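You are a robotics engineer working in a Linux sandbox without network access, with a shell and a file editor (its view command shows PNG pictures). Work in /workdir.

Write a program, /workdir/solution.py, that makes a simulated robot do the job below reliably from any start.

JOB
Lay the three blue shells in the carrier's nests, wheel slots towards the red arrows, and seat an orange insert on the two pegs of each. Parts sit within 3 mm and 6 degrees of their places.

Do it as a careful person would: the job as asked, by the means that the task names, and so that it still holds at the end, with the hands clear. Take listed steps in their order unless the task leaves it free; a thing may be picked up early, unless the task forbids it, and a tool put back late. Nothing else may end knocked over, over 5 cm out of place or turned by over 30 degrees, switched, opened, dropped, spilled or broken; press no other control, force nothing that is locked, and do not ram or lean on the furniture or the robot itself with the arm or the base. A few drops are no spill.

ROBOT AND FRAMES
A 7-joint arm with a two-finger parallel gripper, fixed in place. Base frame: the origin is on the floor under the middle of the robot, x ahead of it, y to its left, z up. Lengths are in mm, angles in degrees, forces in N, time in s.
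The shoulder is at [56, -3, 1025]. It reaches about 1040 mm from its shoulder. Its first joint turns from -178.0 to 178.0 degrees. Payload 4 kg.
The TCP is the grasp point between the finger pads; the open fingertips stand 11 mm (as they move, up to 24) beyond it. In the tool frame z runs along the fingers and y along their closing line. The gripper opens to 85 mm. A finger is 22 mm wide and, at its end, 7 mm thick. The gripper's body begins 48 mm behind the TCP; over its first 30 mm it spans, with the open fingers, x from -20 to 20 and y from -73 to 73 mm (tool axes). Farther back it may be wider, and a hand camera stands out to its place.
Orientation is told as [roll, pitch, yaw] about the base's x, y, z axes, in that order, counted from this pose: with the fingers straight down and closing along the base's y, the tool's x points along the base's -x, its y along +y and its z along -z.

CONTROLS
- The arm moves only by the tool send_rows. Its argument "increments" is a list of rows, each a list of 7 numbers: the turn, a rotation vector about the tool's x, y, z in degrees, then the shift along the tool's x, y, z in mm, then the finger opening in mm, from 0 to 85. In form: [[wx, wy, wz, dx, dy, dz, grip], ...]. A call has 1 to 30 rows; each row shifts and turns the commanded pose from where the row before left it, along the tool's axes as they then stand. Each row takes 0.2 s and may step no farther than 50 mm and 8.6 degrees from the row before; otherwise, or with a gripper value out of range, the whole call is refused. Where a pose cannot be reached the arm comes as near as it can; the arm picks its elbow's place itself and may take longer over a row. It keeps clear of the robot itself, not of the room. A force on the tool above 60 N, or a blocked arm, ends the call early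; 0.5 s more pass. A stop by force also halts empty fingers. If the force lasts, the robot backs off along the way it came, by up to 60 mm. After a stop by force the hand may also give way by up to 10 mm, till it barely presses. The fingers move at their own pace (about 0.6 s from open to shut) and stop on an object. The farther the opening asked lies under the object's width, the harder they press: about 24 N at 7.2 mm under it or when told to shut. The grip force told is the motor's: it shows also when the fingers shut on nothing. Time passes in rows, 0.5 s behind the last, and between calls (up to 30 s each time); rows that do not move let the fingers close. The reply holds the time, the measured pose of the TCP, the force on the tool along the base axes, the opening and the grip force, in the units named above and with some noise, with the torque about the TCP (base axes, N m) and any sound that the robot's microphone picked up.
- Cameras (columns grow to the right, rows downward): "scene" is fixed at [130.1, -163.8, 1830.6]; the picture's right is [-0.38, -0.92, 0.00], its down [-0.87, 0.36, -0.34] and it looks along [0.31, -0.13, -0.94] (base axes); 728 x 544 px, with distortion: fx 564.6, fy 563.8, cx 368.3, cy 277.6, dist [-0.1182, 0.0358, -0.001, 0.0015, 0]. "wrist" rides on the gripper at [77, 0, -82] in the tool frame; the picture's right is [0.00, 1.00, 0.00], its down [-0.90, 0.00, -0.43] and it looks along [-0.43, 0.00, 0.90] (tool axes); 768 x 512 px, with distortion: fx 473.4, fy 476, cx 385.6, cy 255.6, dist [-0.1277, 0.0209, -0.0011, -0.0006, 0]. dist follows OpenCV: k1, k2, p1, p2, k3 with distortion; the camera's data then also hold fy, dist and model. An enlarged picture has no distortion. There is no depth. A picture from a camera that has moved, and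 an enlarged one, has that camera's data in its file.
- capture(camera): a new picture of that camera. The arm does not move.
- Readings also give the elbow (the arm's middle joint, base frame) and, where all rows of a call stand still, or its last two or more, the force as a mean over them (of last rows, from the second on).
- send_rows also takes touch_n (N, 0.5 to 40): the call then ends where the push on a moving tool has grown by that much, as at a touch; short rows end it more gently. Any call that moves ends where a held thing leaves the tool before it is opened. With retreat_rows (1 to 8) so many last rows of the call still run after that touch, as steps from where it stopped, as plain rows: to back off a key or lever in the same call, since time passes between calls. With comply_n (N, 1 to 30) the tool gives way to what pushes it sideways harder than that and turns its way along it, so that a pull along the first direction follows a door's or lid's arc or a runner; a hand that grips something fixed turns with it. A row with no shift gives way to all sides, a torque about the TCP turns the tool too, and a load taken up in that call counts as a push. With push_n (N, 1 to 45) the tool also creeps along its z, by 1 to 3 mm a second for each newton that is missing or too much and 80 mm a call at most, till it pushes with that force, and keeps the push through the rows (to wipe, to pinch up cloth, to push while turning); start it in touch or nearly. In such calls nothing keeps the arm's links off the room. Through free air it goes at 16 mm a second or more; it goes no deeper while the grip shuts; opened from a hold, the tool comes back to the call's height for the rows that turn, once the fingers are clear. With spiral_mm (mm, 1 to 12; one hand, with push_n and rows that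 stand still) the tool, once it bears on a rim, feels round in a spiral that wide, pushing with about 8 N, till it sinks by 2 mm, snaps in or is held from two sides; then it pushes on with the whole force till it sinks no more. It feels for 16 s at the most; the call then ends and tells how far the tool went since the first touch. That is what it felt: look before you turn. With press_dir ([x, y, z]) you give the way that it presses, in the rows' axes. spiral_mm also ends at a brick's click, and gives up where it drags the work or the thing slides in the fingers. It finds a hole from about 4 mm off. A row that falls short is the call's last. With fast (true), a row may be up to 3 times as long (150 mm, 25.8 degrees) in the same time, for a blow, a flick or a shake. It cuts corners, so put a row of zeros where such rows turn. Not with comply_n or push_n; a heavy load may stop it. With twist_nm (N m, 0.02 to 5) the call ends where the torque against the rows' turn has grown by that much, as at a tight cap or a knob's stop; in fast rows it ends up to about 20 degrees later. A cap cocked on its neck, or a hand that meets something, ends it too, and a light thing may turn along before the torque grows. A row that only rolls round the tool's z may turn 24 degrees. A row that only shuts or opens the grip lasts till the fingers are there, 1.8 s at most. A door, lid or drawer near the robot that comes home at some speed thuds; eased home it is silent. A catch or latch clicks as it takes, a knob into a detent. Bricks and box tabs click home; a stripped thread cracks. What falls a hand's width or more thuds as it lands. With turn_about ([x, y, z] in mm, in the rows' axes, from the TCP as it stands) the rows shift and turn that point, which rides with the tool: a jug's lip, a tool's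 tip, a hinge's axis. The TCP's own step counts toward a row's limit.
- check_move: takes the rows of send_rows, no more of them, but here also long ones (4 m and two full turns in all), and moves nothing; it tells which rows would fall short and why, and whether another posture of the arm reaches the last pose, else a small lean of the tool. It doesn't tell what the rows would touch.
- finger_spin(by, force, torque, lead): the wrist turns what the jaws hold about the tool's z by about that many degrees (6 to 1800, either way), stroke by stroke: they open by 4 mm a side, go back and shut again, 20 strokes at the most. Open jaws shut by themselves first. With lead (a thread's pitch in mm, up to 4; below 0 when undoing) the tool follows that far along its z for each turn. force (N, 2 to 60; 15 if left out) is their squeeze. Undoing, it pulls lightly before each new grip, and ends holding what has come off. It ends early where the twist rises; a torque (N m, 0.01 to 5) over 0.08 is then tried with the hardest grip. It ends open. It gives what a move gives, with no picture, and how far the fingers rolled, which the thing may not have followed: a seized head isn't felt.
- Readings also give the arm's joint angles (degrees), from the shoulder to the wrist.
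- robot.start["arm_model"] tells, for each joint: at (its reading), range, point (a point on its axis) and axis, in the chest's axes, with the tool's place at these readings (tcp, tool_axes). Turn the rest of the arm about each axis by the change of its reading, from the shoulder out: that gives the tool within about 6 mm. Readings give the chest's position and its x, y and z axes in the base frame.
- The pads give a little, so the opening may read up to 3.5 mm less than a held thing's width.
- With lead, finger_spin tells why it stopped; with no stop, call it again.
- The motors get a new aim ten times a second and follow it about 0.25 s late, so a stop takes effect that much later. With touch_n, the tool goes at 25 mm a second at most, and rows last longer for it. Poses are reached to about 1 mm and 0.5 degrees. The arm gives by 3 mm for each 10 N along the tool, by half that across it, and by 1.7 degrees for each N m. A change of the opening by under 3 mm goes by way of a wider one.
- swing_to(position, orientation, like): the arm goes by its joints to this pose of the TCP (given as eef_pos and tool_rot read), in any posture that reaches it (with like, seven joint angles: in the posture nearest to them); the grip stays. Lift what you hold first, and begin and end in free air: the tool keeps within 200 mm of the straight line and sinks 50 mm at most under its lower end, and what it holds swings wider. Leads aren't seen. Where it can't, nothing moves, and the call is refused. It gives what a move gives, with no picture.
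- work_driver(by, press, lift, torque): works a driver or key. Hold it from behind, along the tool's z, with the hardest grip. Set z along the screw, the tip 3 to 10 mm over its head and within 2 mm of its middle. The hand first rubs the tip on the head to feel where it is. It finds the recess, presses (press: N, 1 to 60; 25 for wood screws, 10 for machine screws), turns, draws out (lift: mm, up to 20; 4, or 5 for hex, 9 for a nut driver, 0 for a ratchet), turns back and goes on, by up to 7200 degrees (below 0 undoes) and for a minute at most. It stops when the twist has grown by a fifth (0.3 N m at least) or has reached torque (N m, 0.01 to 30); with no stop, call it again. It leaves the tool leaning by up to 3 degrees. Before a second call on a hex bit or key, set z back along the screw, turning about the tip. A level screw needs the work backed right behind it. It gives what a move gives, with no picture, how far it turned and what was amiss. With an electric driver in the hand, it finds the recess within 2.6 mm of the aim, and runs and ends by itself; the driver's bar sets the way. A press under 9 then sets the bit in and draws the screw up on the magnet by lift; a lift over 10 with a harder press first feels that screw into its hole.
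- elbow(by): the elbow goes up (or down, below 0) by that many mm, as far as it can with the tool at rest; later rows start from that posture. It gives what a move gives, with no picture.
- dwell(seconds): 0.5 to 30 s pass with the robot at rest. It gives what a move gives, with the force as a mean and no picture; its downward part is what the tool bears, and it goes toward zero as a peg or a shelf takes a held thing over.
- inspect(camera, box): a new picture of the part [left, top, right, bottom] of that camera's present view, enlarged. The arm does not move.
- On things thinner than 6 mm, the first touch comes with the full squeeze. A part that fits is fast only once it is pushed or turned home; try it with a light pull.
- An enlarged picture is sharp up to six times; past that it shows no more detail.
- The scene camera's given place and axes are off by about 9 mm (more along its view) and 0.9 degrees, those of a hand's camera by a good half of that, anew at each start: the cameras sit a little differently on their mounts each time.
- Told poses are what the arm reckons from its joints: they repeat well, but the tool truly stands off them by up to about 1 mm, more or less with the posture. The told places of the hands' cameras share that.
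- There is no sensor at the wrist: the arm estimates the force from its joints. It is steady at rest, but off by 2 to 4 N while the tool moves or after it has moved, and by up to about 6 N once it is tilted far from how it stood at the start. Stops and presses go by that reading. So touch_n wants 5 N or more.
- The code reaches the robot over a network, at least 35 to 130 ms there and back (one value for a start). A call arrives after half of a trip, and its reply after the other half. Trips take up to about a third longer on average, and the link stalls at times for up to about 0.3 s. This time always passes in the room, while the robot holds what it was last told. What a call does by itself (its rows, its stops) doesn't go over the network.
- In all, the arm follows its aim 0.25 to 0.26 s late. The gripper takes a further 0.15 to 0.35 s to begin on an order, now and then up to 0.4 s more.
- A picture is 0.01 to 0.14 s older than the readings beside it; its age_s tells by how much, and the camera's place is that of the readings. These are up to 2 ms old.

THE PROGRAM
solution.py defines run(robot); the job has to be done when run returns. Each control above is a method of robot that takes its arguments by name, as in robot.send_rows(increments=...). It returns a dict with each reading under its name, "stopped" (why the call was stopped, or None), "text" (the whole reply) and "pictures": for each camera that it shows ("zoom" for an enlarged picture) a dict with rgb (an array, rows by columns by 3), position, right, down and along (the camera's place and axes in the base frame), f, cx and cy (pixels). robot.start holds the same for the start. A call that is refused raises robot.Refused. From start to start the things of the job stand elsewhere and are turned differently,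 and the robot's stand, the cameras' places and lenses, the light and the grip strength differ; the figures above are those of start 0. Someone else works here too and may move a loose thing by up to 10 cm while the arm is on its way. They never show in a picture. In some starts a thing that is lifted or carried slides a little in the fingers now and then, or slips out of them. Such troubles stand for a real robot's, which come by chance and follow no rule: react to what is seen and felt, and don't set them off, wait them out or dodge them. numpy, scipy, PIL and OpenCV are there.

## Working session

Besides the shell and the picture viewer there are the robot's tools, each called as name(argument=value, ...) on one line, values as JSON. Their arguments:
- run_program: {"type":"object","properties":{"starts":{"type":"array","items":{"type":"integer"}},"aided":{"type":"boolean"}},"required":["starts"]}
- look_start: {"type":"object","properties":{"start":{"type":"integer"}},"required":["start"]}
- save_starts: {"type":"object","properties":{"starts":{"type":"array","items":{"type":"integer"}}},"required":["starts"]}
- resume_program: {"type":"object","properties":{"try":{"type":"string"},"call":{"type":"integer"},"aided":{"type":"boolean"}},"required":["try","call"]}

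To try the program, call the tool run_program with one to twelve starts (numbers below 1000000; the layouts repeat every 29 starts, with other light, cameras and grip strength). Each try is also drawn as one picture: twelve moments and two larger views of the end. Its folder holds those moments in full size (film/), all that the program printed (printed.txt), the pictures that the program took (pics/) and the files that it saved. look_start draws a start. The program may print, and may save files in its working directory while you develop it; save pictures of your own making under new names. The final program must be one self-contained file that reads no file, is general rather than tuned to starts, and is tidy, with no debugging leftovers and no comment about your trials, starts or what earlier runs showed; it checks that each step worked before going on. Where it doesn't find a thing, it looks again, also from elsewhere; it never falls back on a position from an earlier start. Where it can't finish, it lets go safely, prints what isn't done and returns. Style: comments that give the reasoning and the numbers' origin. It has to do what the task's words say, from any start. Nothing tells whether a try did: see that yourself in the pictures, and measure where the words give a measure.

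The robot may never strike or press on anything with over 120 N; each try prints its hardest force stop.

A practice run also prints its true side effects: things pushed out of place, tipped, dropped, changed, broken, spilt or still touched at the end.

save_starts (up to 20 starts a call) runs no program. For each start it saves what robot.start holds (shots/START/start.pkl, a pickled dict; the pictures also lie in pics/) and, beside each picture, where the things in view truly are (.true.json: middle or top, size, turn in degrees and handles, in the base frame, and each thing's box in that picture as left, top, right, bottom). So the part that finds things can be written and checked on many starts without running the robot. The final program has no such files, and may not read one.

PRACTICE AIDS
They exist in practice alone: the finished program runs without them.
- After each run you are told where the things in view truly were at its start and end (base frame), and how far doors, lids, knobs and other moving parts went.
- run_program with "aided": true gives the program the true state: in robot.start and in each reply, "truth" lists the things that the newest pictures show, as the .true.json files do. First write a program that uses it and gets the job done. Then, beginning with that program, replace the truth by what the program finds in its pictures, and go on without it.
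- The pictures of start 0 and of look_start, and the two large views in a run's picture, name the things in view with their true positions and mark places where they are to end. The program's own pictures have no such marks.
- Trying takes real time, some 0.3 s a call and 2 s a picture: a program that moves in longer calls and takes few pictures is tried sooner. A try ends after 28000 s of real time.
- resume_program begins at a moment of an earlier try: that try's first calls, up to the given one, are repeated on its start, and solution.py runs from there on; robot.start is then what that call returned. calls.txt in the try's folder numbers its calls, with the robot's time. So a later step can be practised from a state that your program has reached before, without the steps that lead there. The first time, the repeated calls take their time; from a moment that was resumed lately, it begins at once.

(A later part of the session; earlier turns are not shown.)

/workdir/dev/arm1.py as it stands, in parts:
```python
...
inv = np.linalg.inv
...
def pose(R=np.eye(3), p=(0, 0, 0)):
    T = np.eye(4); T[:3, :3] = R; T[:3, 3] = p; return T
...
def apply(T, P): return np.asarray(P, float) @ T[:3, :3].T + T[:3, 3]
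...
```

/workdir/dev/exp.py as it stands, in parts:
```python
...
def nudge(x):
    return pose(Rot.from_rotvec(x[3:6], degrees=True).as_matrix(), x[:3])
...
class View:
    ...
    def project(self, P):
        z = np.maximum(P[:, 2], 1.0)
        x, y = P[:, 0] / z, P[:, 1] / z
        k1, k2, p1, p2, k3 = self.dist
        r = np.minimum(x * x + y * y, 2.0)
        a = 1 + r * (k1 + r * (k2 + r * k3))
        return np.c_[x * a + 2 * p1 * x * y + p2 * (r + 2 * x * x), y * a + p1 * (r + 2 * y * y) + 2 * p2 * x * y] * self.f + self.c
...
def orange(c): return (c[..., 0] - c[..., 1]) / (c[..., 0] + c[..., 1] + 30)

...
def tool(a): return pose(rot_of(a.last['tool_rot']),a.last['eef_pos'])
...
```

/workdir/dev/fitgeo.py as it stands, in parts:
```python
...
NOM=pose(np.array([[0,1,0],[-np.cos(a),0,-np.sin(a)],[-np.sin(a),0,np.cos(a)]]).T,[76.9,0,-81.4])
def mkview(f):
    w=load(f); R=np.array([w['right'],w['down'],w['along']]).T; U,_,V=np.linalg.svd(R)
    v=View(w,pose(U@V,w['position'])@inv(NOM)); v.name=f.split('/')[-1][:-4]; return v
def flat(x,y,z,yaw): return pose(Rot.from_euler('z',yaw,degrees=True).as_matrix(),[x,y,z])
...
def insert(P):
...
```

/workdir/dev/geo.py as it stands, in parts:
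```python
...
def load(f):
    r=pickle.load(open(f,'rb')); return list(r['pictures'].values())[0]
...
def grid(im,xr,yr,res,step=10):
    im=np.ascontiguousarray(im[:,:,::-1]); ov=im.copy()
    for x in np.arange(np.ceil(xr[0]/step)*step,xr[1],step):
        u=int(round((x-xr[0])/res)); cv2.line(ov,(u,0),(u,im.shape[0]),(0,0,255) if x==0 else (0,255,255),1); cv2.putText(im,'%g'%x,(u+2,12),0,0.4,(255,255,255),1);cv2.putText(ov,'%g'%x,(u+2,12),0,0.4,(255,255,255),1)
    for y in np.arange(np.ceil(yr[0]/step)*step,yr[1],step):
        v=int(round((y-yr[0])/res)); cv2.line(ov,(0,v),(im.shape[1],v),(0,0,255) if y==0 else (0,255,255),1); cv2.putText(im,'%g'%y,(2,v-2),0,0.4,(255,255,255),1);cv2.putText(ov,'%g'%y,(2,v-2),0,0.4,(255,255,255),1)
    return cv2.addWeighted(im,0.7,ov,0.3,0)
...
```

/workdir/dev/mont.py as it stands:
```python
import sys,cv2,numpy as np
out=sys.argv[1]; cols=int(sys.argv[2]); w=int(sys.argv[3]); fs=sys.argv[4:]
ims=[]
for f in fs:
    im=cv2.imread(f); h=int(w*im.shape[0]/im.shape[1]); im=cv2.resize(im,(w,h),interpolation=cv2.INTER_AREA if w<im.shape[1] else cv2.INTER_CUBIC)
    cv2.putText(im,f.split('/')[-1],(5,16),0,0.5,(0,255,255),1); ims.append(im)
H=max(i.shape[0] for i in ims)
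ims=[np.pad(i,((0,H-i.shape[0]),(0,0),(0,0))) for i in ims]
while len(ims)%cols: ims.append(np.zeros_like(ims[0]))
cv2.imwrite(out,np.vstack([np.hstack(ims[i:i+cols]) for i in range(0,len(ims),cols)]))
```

```bash
cd /workdir; cut -c1-600 runs/008_start9/printed.txt | head -24
```

```text
go ([-0.1, -0.5, -0.2], -180) [359.9, -2.9, 1149.8] [0.0, 0.0, 0.0] F [-0.2, -0.5, 2.8] op 85.2  t 2.5 [-90, 6, -95, 88, 6, 93, 175]
swing  [360.0, -2.1, 1149.8] [0.2, 0.0, 179.6] F [-0.4, -1.0, 1.1] op 85.2  t 12.0 [-13, -2, -12, 89, 0, 93, 1]
go ([0.2, -0.7, -0.1], 18) [455.2, -125.7, 1149.9] [-0.2, 0.1, 179.7] F [-0.5, -0.3, 0.1] op 85.2  t 13.8 [-16, 14, 3, 71, -1, 95, 18]
go ([-1.1, 0.5, 0.2], 18) [438.9, -124.5, 900.2] [-0.2, 0.0, -179.8] F [0.1, 0.6, 2.6] op 85.2  t 15.7 [-16, 22, 3, 108, -2, 50, 20]
go ([-0.6, 0.6, 0.1], -142) [439.4, -124.4, 900.1] [0.1, 0.1, 19.9] F [-0.4, 0.2, 2.1] op 85.2  t 18.6 [32, 54, 92, 110, -55, 80, -85]
go ([-1.0, 0.0, 0.2], 18) [439.0, -125.0, 900.2] [-0.1, 0.0, -179.9] F [-0.4, -1.0, 1.9] op 85.2  t 21.3 [-35, 24, -22, 108, 12, 50, 7]
go ([-0.7, 0.2, 0.1], -142) [439.3, -124.8, 900.1] [0.0, 0.1, 20.1] F [-1.0, 0.0, 2.8] op 85.2  t 26.3 [-4, 23, 18, 109, -9, 50, -132]
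elbow  [439.4, -124.8, 900.2] [0.0, 0.1, 20.2] F [-0.8, -0.2, 3.1] op 85.2  t 27.2 [-5, 23, 18, 109, -9, 50, -132]
time: 27.2
eef_pos: [439.4, -124.8, 900.2]
tool_rot: [0.0, 0.1, 20.2]
ft_force: [-0.8, -0.2, 3.1]
ft_torque: [-0.19, 0.0, 0.16]
opening: 85.2
grip_force: 0.0
joint angles: [-4.6, 22.8, 18.5, 108.6, -9.1, 50.1, -132.2]
elbow: [224.1, -19.1, 1412.0]
out of reach, approached as far as the arm can: row 1
chest position: [0.0, 0.1, 1024.7]
chest axes: [[1.0, 0.0, 0.0], [0.0, 1.0, 0.0], [0.0, 0.0, 1.0]]
go ([-0.7, 0.0, -0.1], -180) [439.3, 0.0, 899.9] [0.0, -0.1, 0.0] F [0.8, -0.7, 1.9] op 85.2  t 28.6 [33, 24, 45, 113, -22, 52, -157]
go ([0.4, 0.4, 0.1], 172) [440.4, 25.4, 900.1] [0.1, -0.1, -3.9] F [-0.6, -0.7, 1.3] op 85.2  t 29.6 [37, 25, 46, 113, -23, 52, -164]
go ([0.2, -0.1, 0.4], 172) [440.2, 24.9, 850.4] [-0.2, 0.1, -4.0] F [-1.0, 0.4, 2.4] op 85.2  t 30.8 [34, 30, 42, 116, -28, 44, -159]
elbow  [440.4, 24.9, 850.3] [-0.2, 0.1, -4.0] F [-0.8, 0.4, 1.9] op 85.2  t 31.9 [30, 29, 37, 116, -25, 43, -162]
```

View /workdir/runs/008_start9/film.png

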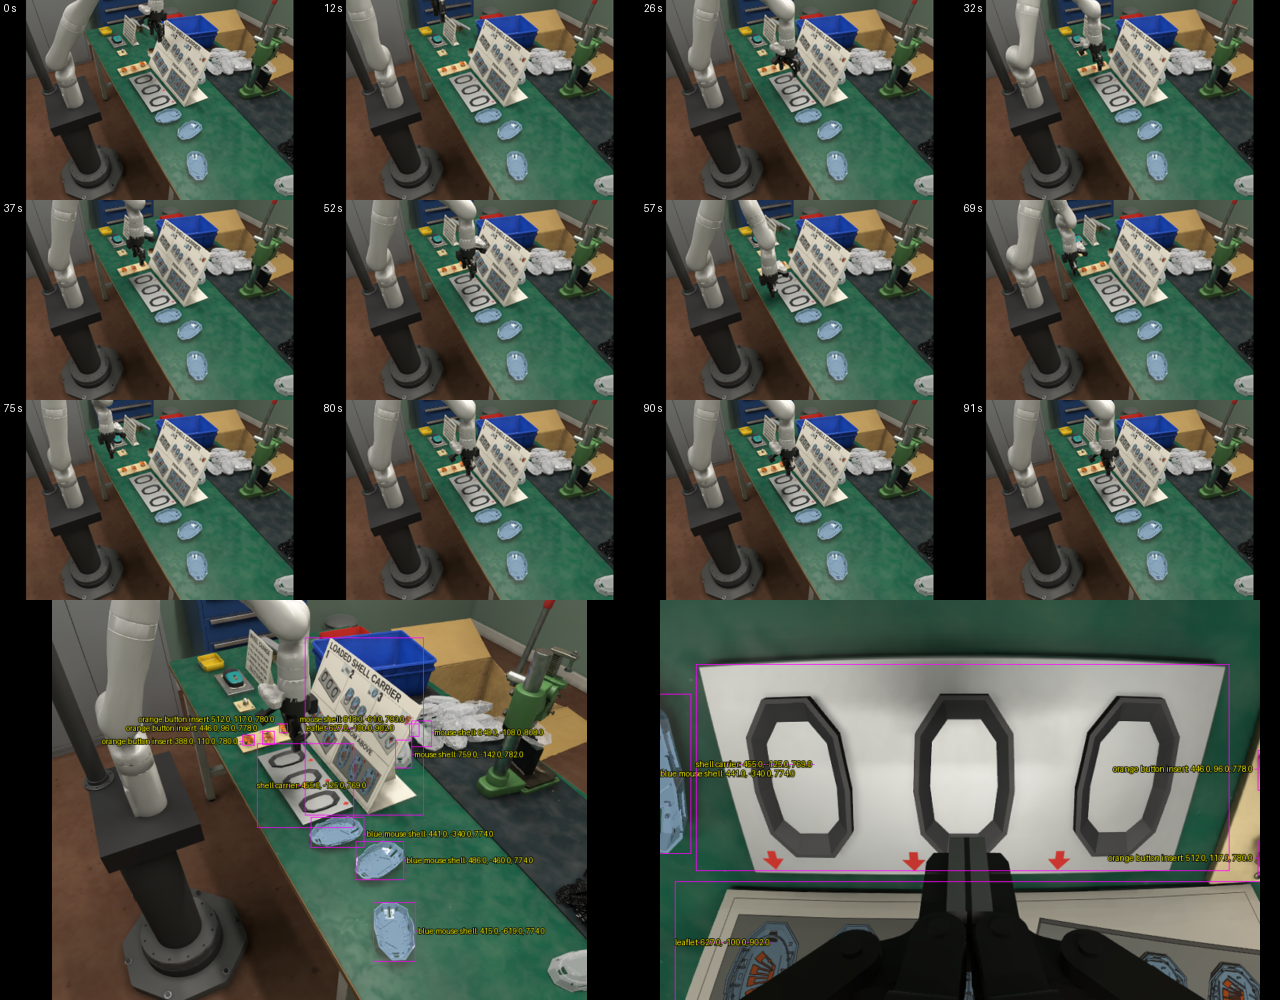

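```bash
cd /workdir; python3 dev/mont.py /tmp/a.png 5 384 shots/{0,1,4,5,7,8,9,10,11,13,14,16,17,19,20,21,22,24,25,27}/pics/000_wrist.png
python3 - <<'E'
import sys; sys.path.insert(0,'dev')
from fitgeo import *
P=pickle.load(open('dev/geo.pkl','rb'))
for k in ('car','g_no','g_nb','g_nt','g_c','g_s0','g_s1','g_s2','g_sz','g_rz','g_sn','sh','ins'): print(k,np.round(P[k],2).tolist())
def ortho(v,T,xr,yr,res,z=0):
    X,Y=np.meshgrid(np.arange(*xr,res),np.arange(*yr,res)); u=v.project(apply(inv(v.tool@NOM@nudge(P['mount']))@T,np.c_[X.ravel(),Y.ravel(),X.ravel()*0+z])).astype(np.float32)
    return cv2.remap(v.rgb,u[:,0].reshape(X.shape),u[:,1].reshape(X.shape),cv2.INTER_CUBIC),X,Y
for n in ('c00','c01','c03'):
    v=mkview(f'runs/005_start0/{n}.pkl'); im,X,Y=ortho(v,flat(*P['car']),(40,80),(-150,150),0.25)
    m=orange(im)>0.25
    for k in (-1,0,1):
        q=m&(abs(Y-k*100+35)<20); print(n,k,X[q].mean().round(2),(Y[q].mean()-100*k).round(2),q.sum()/16,im[q].mean(0).round())
from geo import grid
ims=[]
for n in ('s01z','s05z','s06z','s10z'):
    v=mkview(f'runs/005_start0/{n}.pkl'); im,X,Y=ortho(v,flat(*P['sh']),(-70,70),(-45,45),0.16,z=6); ims.append(grid(np.clip(im,0,255).astype(np.uint8),(-70,70),(-45,45),0.16))
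cv2.imwrite('/tmp/b.png',np.vstack([np.hstack(ims[:2]),np.hstack(ims[2:])]))
E
```

```text
car [504.74, -75.69, 771.13, 0.07]
g_no [[-51.9, 13.32], [-30.3, 27.8], [5.11, 30.63], [35.17, 27.61], [53.57, 13.52]]
g_nb [[-37.48, 9.55], [-24.15, 18.84], [4.18, 20.86], [27.46, 18.87], [37.87, 9.6]]
g_nt [[-49.5, 11.5], [-28.51, 25.08], [5.0, 27.6], [33.5, 25.03], [51.3, 11.5]]
g_c [5.51, 100.0]
g_s0 [[-38.0, 9.5], [-24.46, 18.6], [4.03, 20.57], [27.99, 18.87], [38.0, 9.5]]
g_s1 [[-56.44, 11.86], [-32.86, 29.77], [5.14, 32.72], [37.12, 29.44], [55.66, 14.15]]
g_s2 [[-63.64, 12.97], [-37.75, 34.9], [6.0, 39.83], [43.73, 33.83], [63.61, 12.93]]
g_sz [10.51, 28.0, 2.63]
g_rz [21.19, 26.1, 28.18, 25.16, 19.21]
g_sn [0.09, 0.53, 0.43, 0.9]
sh [451.61, -297.21, 760.53, -6.88]
ins [437.95, 156.07, 778.12, -81.53]
c00 -1 59.45 -35.27 103.8125 [208.  71.  64.]
c00 0 59.44 -34.92 104.25 [209.  68.  60.]
c00 1 59.43 -34.76 104.3125 [219.  72.  66.]
c01 -1 60.4 -28.08 2.0625 [87. 39. 36.]
c01 0 59.12 -34.1 102.9375 [232.  77.  70.]
c01 1 59.08 -34.27 102.5 [237.  78.  71.]
c03 -1 nan nan 0.0 [nan nan nan]
c03 0 59.12 -33.56 107.6875 [241.  78.  68.]
c03 1 58.87 -34.29 106.125 [234.  82.  72.]<stdin>:12: RuntimeWarning: Mean of empty slice.
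numpy/_core/_methods.py:144: RuntimeWarning: invalid value encountered in scalar divide
  ret = ret.dtype.type(ret / rcount)
numpy/_core/_methods.py:136: RuntimeWarning: invalid value encountered in divide
  ret = um.true_divide(
```

View /tmp/a.png

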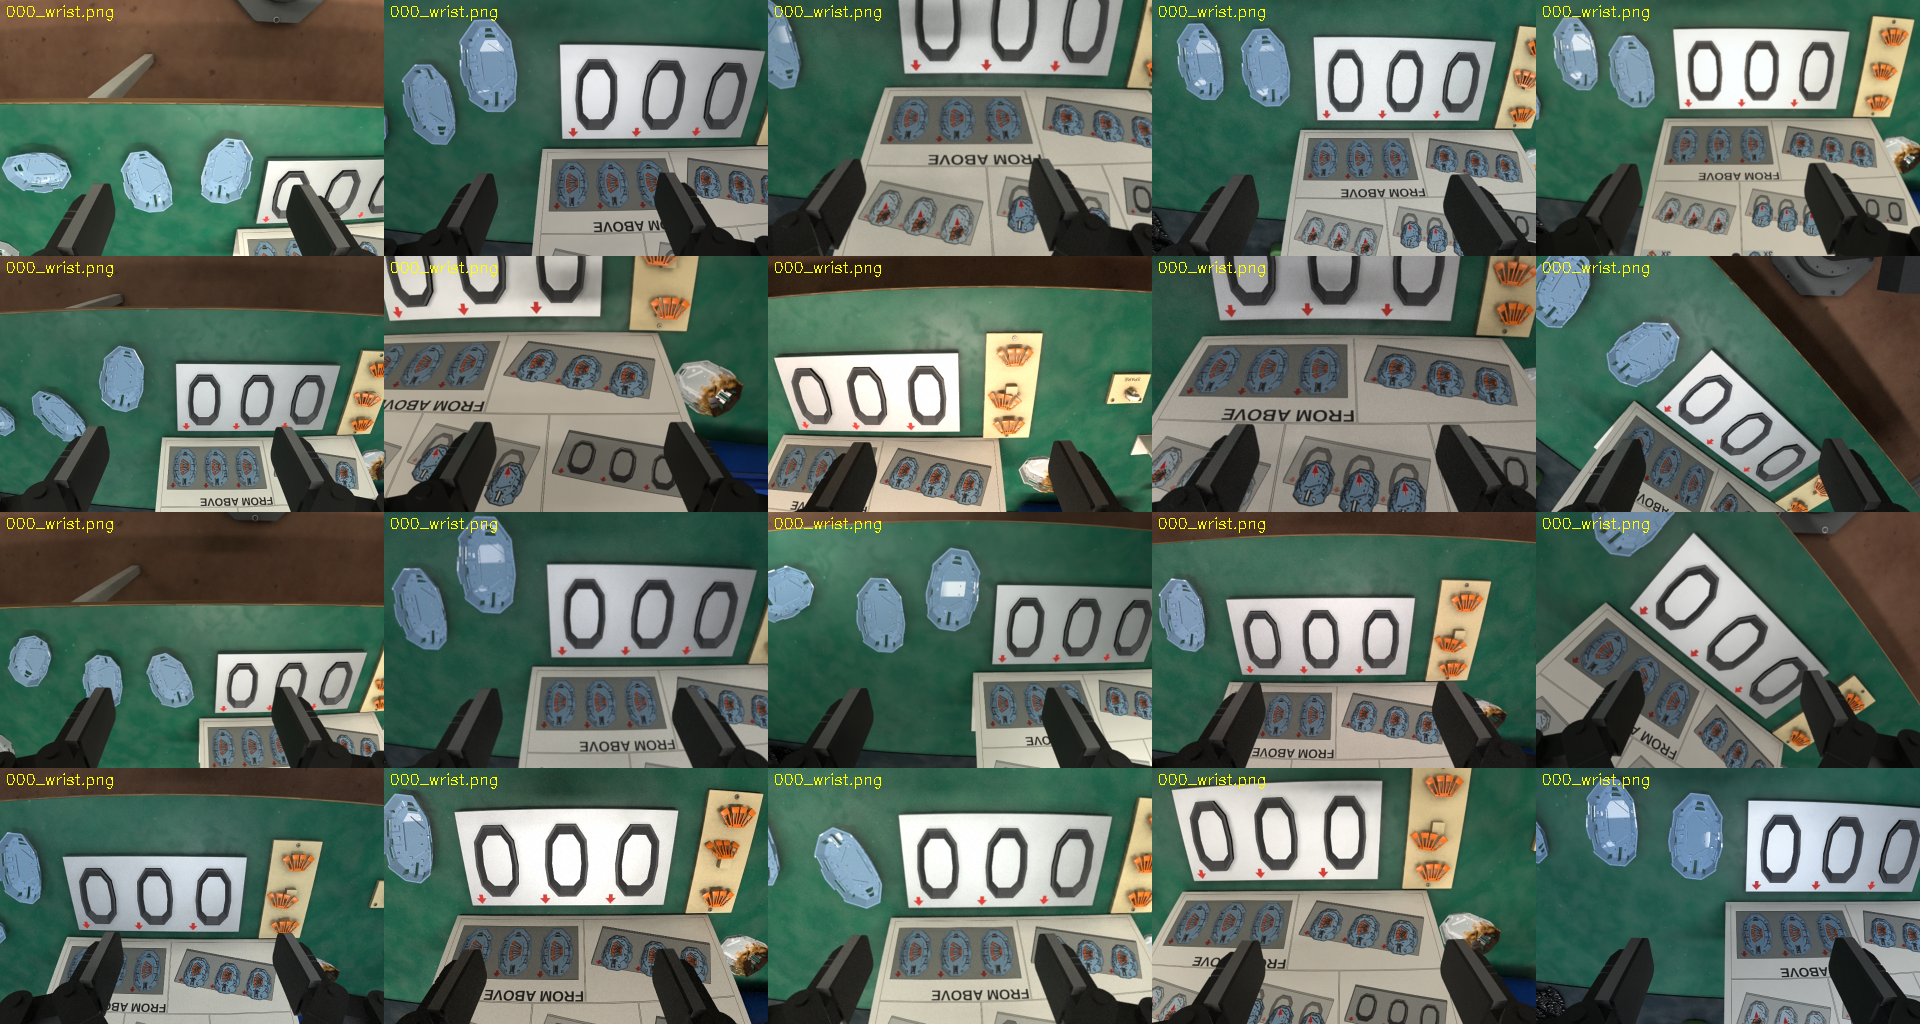

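View /tmp/b.png

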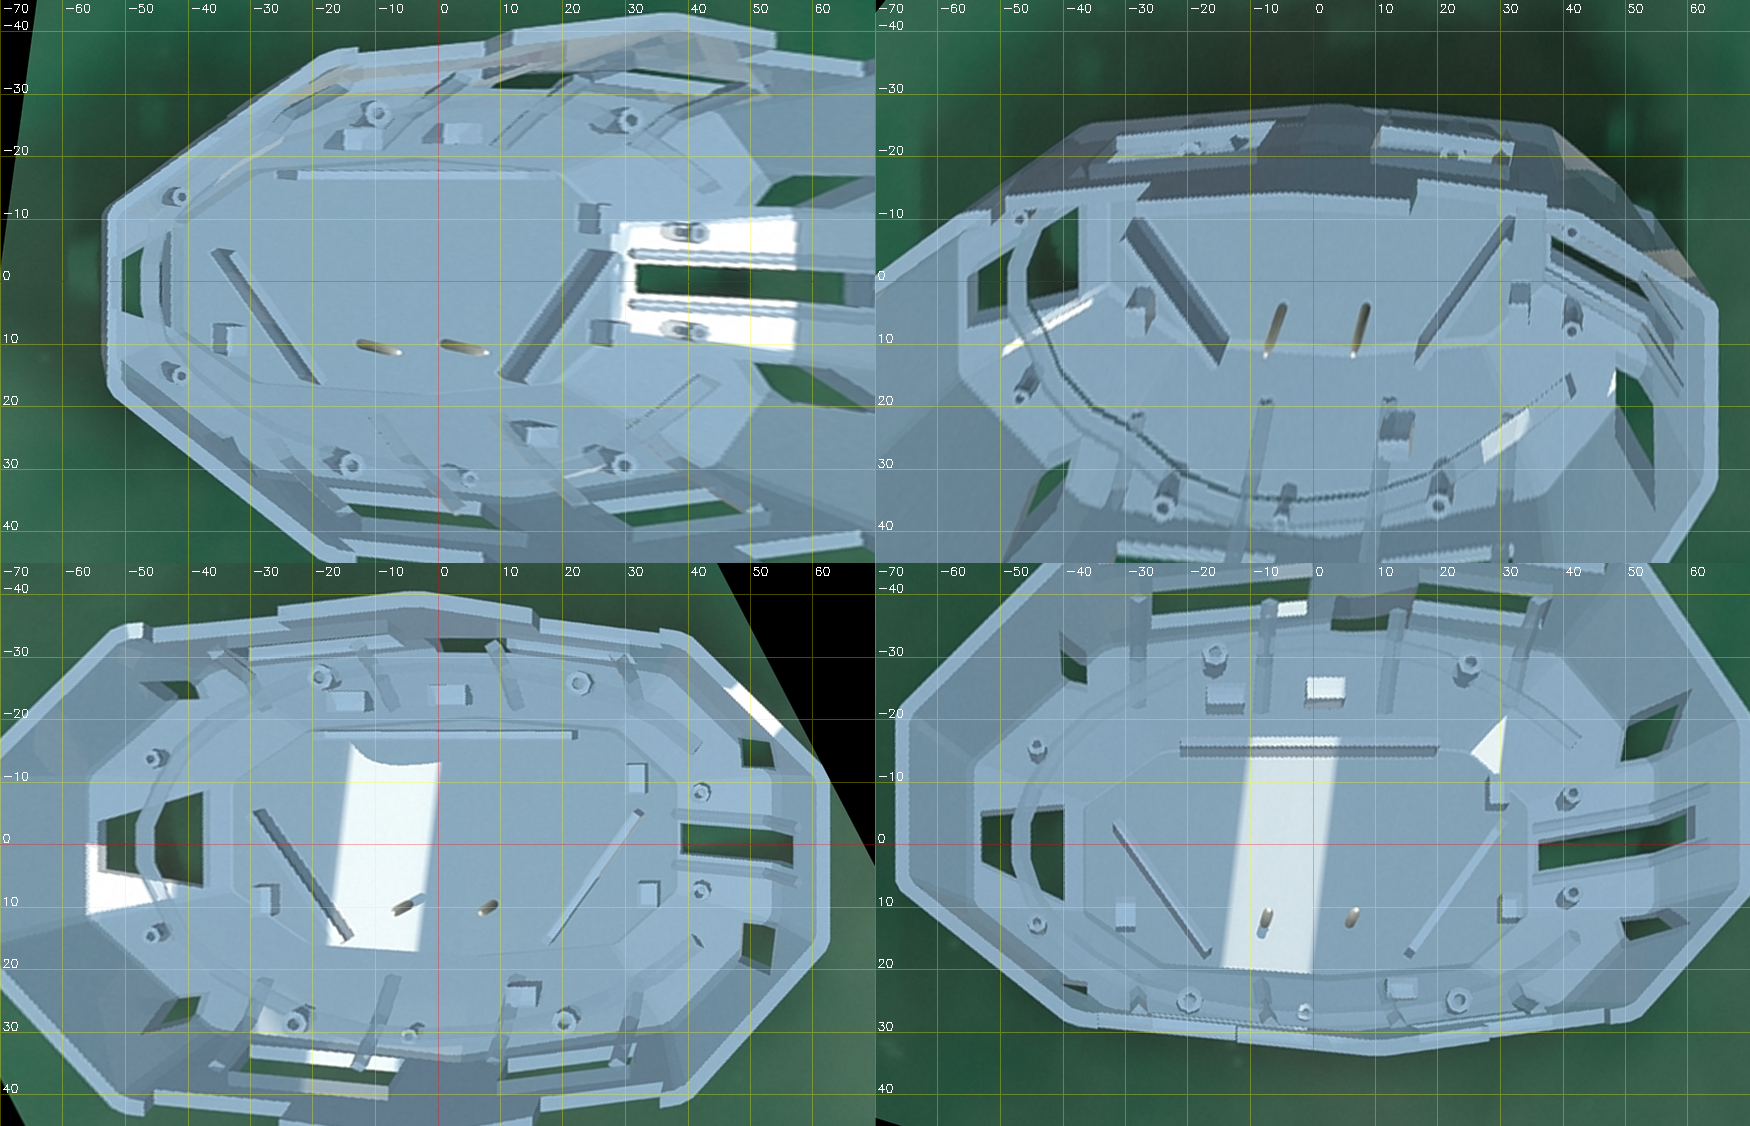

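```bash
cd /workdir; python3 - <<'E'
import sys; sys.path.insert(0,'dev')
from fitgeo import *
import json
for s in range(29):
    st=pickle.load(open(f'shots/{s}/start.pkl','rb')); w=st['pictures']['wrist']; d=json.load(open(f'shots/{s}/pics/000_wrist.true.json')); L=d if isinstance(d,list) else d['things']
    C=pose(np.array([w['right'],w['down'],w['along']]).T,w['position']); v=View(w,C)
    def col(P):
        u=v.project(apply(inv(C),P)).round().astype(int); u=u[(u[:,0]>0)&(u[:,0]<768)&(u[:,1]>0)&(u[:,1]<400)]
        return np.median(v.rgb[u[:,1],u[:,0]],0) if len(u)>5 else None
    g=np.mgrid[-1:1:7j,-1:1:7j,0:0:1j].reshape(3,-1).T; out=f'{s:2d}'
    for name,ext,off,dy in (('shell carrier',[20,10,0],[0,0,3],90),('blue mouse shell',[25,15,0],[0,0,-10],0),('blue mouse shell',[10,5,0],[-85,0,-14],0),('orange button insert',[8,3,0],[0,-8,0],0)):
        cs=[col(apply(flat(*o['centre'],o['yaw']+dy),g*ext+off)) for o in L if o['name']==name]; cs=[c for c in cs if c is not None]
        if cs:
            r,gg,b=cs[0]; out+=f' | {name[:5]} {r:3.0f} {gg:3.0f} {b:3.0f} bg{(b-gg)/(b+gg+30):+.2f} br{(b-r)/(b+r+30):+.2f} rg{(r-gg)/(r+gg+30):+.2f}'
    print(out)
E
```

```text
 0 | shell 217 218 208 bg-0.02 br-0.02 rg-0.00 | blue  168 206 230 bg+0.05 br+0.14 rg-0.09 | blue   98 151 122 bg-0.10 br+0.10 rg-0.19
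 1 | shell 196 198 200 bg+0.00 br+0.01 rg-0.00 | blue  119 149 177 bg+0.08 br+0.18 rg-0.10 | blue   49  87  72 bg-0.08 br+0.15 rg-0.23
 2 | blue  140 166 190 bg+0.06 br+0.14 rg-0.08 | blue   57 104  82 bg-0.10 br+0.15 rg-0.25
 3
 4 | shell 195 197 194 bg-0.01 br-0.00 rg-0.00 | blue  114 143 165 bg+0.07 br+0.17 rg-0.10 | blue   33  84  65 bg-0.11 br+0.25 rg-0.35
 5 | shell 232 236 237 bg+0.00 br+0.01 rg-0.01 | blue  121 154 183 bg+0.08 br+0.19 rg-0.11 | blue   47  91  76 bg-0.08 br+0.19 rg-0.26 | orang 222 124  47 bg-0.38 br-0.59 rg+0.26
 6 | blue   66 123 104 bg-0.07 br+0.19 rg-0.26
 7 | shell 250 255 254 bg-0.00 br+0.01 rg-0.01 | blue  134 163 184 bg+0.06 br+0.14 rg-0.09 | blue   67 102  84 bg-0.08 br+0.09 rg-0.18 | orang 174 107  59 bg-0.24 br-0.44 rg+0.22
 8 | shell 195 200 200 bg+0.00 br+0.01 rg-0.01 | blue  123 157 183 bg+0.07 br+0.18 rg-0.11 | blue   56 102  83 bg-0.09 br+0.16 rg-0.24 | orang 237 125  37 bg-0.46 br-0.66 rg+0.29
 9 | shell 214 211 203 bg-0.02 br-0.02 rg+0.01 | orang 143  98  57 bg-0.22 br-0.37 rg+0.17
10 | shell 254 254 245 bg-0.02 br-0.02 rg+0.00 | orang 253 161 106 bg-0.19 br-0.38 rg+0.21
11 | shell 144 142 143 bg+0.00 br-0.00 rg+0.01 | orang 100  58  37 bg-0.17 br-0.38 rg+0.22
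12
13 | shell 202 207 209 bg+0.00 br+0.02 rg-0.01 | blue  127 159 187 bg+0.07 br+0.17 rg-0.10 | blue   92 123 112 bg-0.04 br+0.09 rg-0.13
14 | shell 210 210 201 bg-0.02 br-0.02 rg+0.00 | blue  133 163 185 bg+0.06 br+0.15 rg-0.09 | blue   56 103  81 bg-0.10 br+0.15 rg-0.25 | orang 253 150  70 bg-0.32 br-0.52 rg+0.24
15 | blue  123 154 183 bg+0.08 br+0.18 rg-0.10 | blue   56 100  83 bg-0.08 br+0.16 rg-0.24
16 | shell 178 181 185 bg+0.01 br+0.02 rg-0.01 | blue  110 136 164 bg+0.08 br+0.18 rg-0.09 | blue   46  83  70 bg-0.07 br+0.16 rg-0.23
17 | shell 152 158 153 bg-0.01 br+0.00 rg-0.02 | blue  122 153 176 bg+0.06 br+0.16 rg-0.10 | blue   49  95  75 bg-0.10 br+0.17 rg-0.26
18 | blue  150 187 235 bg+0.11 br+0.20 rg-0.10 | blue   77 125 113 bg-0.04 br+0.16 rg-0.21
19 | shell 229 222 219 bg-0.01 br-0.02 rg+0.01 | blue  129 154 180 bg+0.07 br+0.15 rg-0.08 | blue   61 102  84 bg-0.08 br+0.13 rg-0.21 | orang 238 124  58 bg-0.31 br-0.55 rg+0.29
20 | shell 193 194 191 bg-0.01 br-0.00 rg-0.00 | blue  109 136 160 bg+0.07 br+0.17 rg-0.10 | orang 186 102  39 bg-0.37 br-0.58 rg+0.26
21 | shell 189 198 206 bg+0.02 br+0.04 rg-0.02 | blue  113 147 178 bg+0.09 br+0.20 rg-0.12 | blue   48  93  79 bg-0.07 br+0.20 rg-0.26 | orang 199 115  63 bg-0.25 br-0.47 rg+0.24
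22 | shell 255 255 255 bg+0.00 br+0.00 rg+0.00 | blue  129 158 181 bg+0.06 br+0.15 rg-0.09 | blue   53  96  76 bg-0.10 br+0.14 rg-0.24 | orang 237 118  37 bg-0.44 br-0.66 rg+0.31
23 | blue   84 150 119 bg-0.10 br+0.15 rg-0.25
24 | shell 247 251 245 bg-0.01 br-0.00 rg-0.01 | blue  144 177 200 bg+0.06 br+0.15 rg-0.09 | blue   50 108  82 bg-0.12 br+0.20 rg-0.31 | orang 140  58  21 bg-0.34 br-0.62 rg+0.36
25 | shell 242 239 232 bg-0.01 br-0.02 rg+0.01 | blue   54 102  80 bg-0.10 br+0.16 rg-0.25 | orang 134  82  49 bg-0.20 br-0.40 rg+0.21
26 | blue  173 220 255 bg+0.07 br+0.18 rg-0.11 | blue   71 143 119 bg-0.08 br+0.22 rg-0.30
27 | shell 198 210 224 bg+0.03 br+0.06 rg-0.03 | blue  109 145 182 bg+0.10 br+0.23 rg-0.13 | blue   40  71  64 bg-0.04 br+0.18 rg-0.22
28 | blue  140 166 189 bg+0.06 br+0.14 rg-0.08 | blue   66 105  86 bg-0.09 br+0.11 rg-0.19
```

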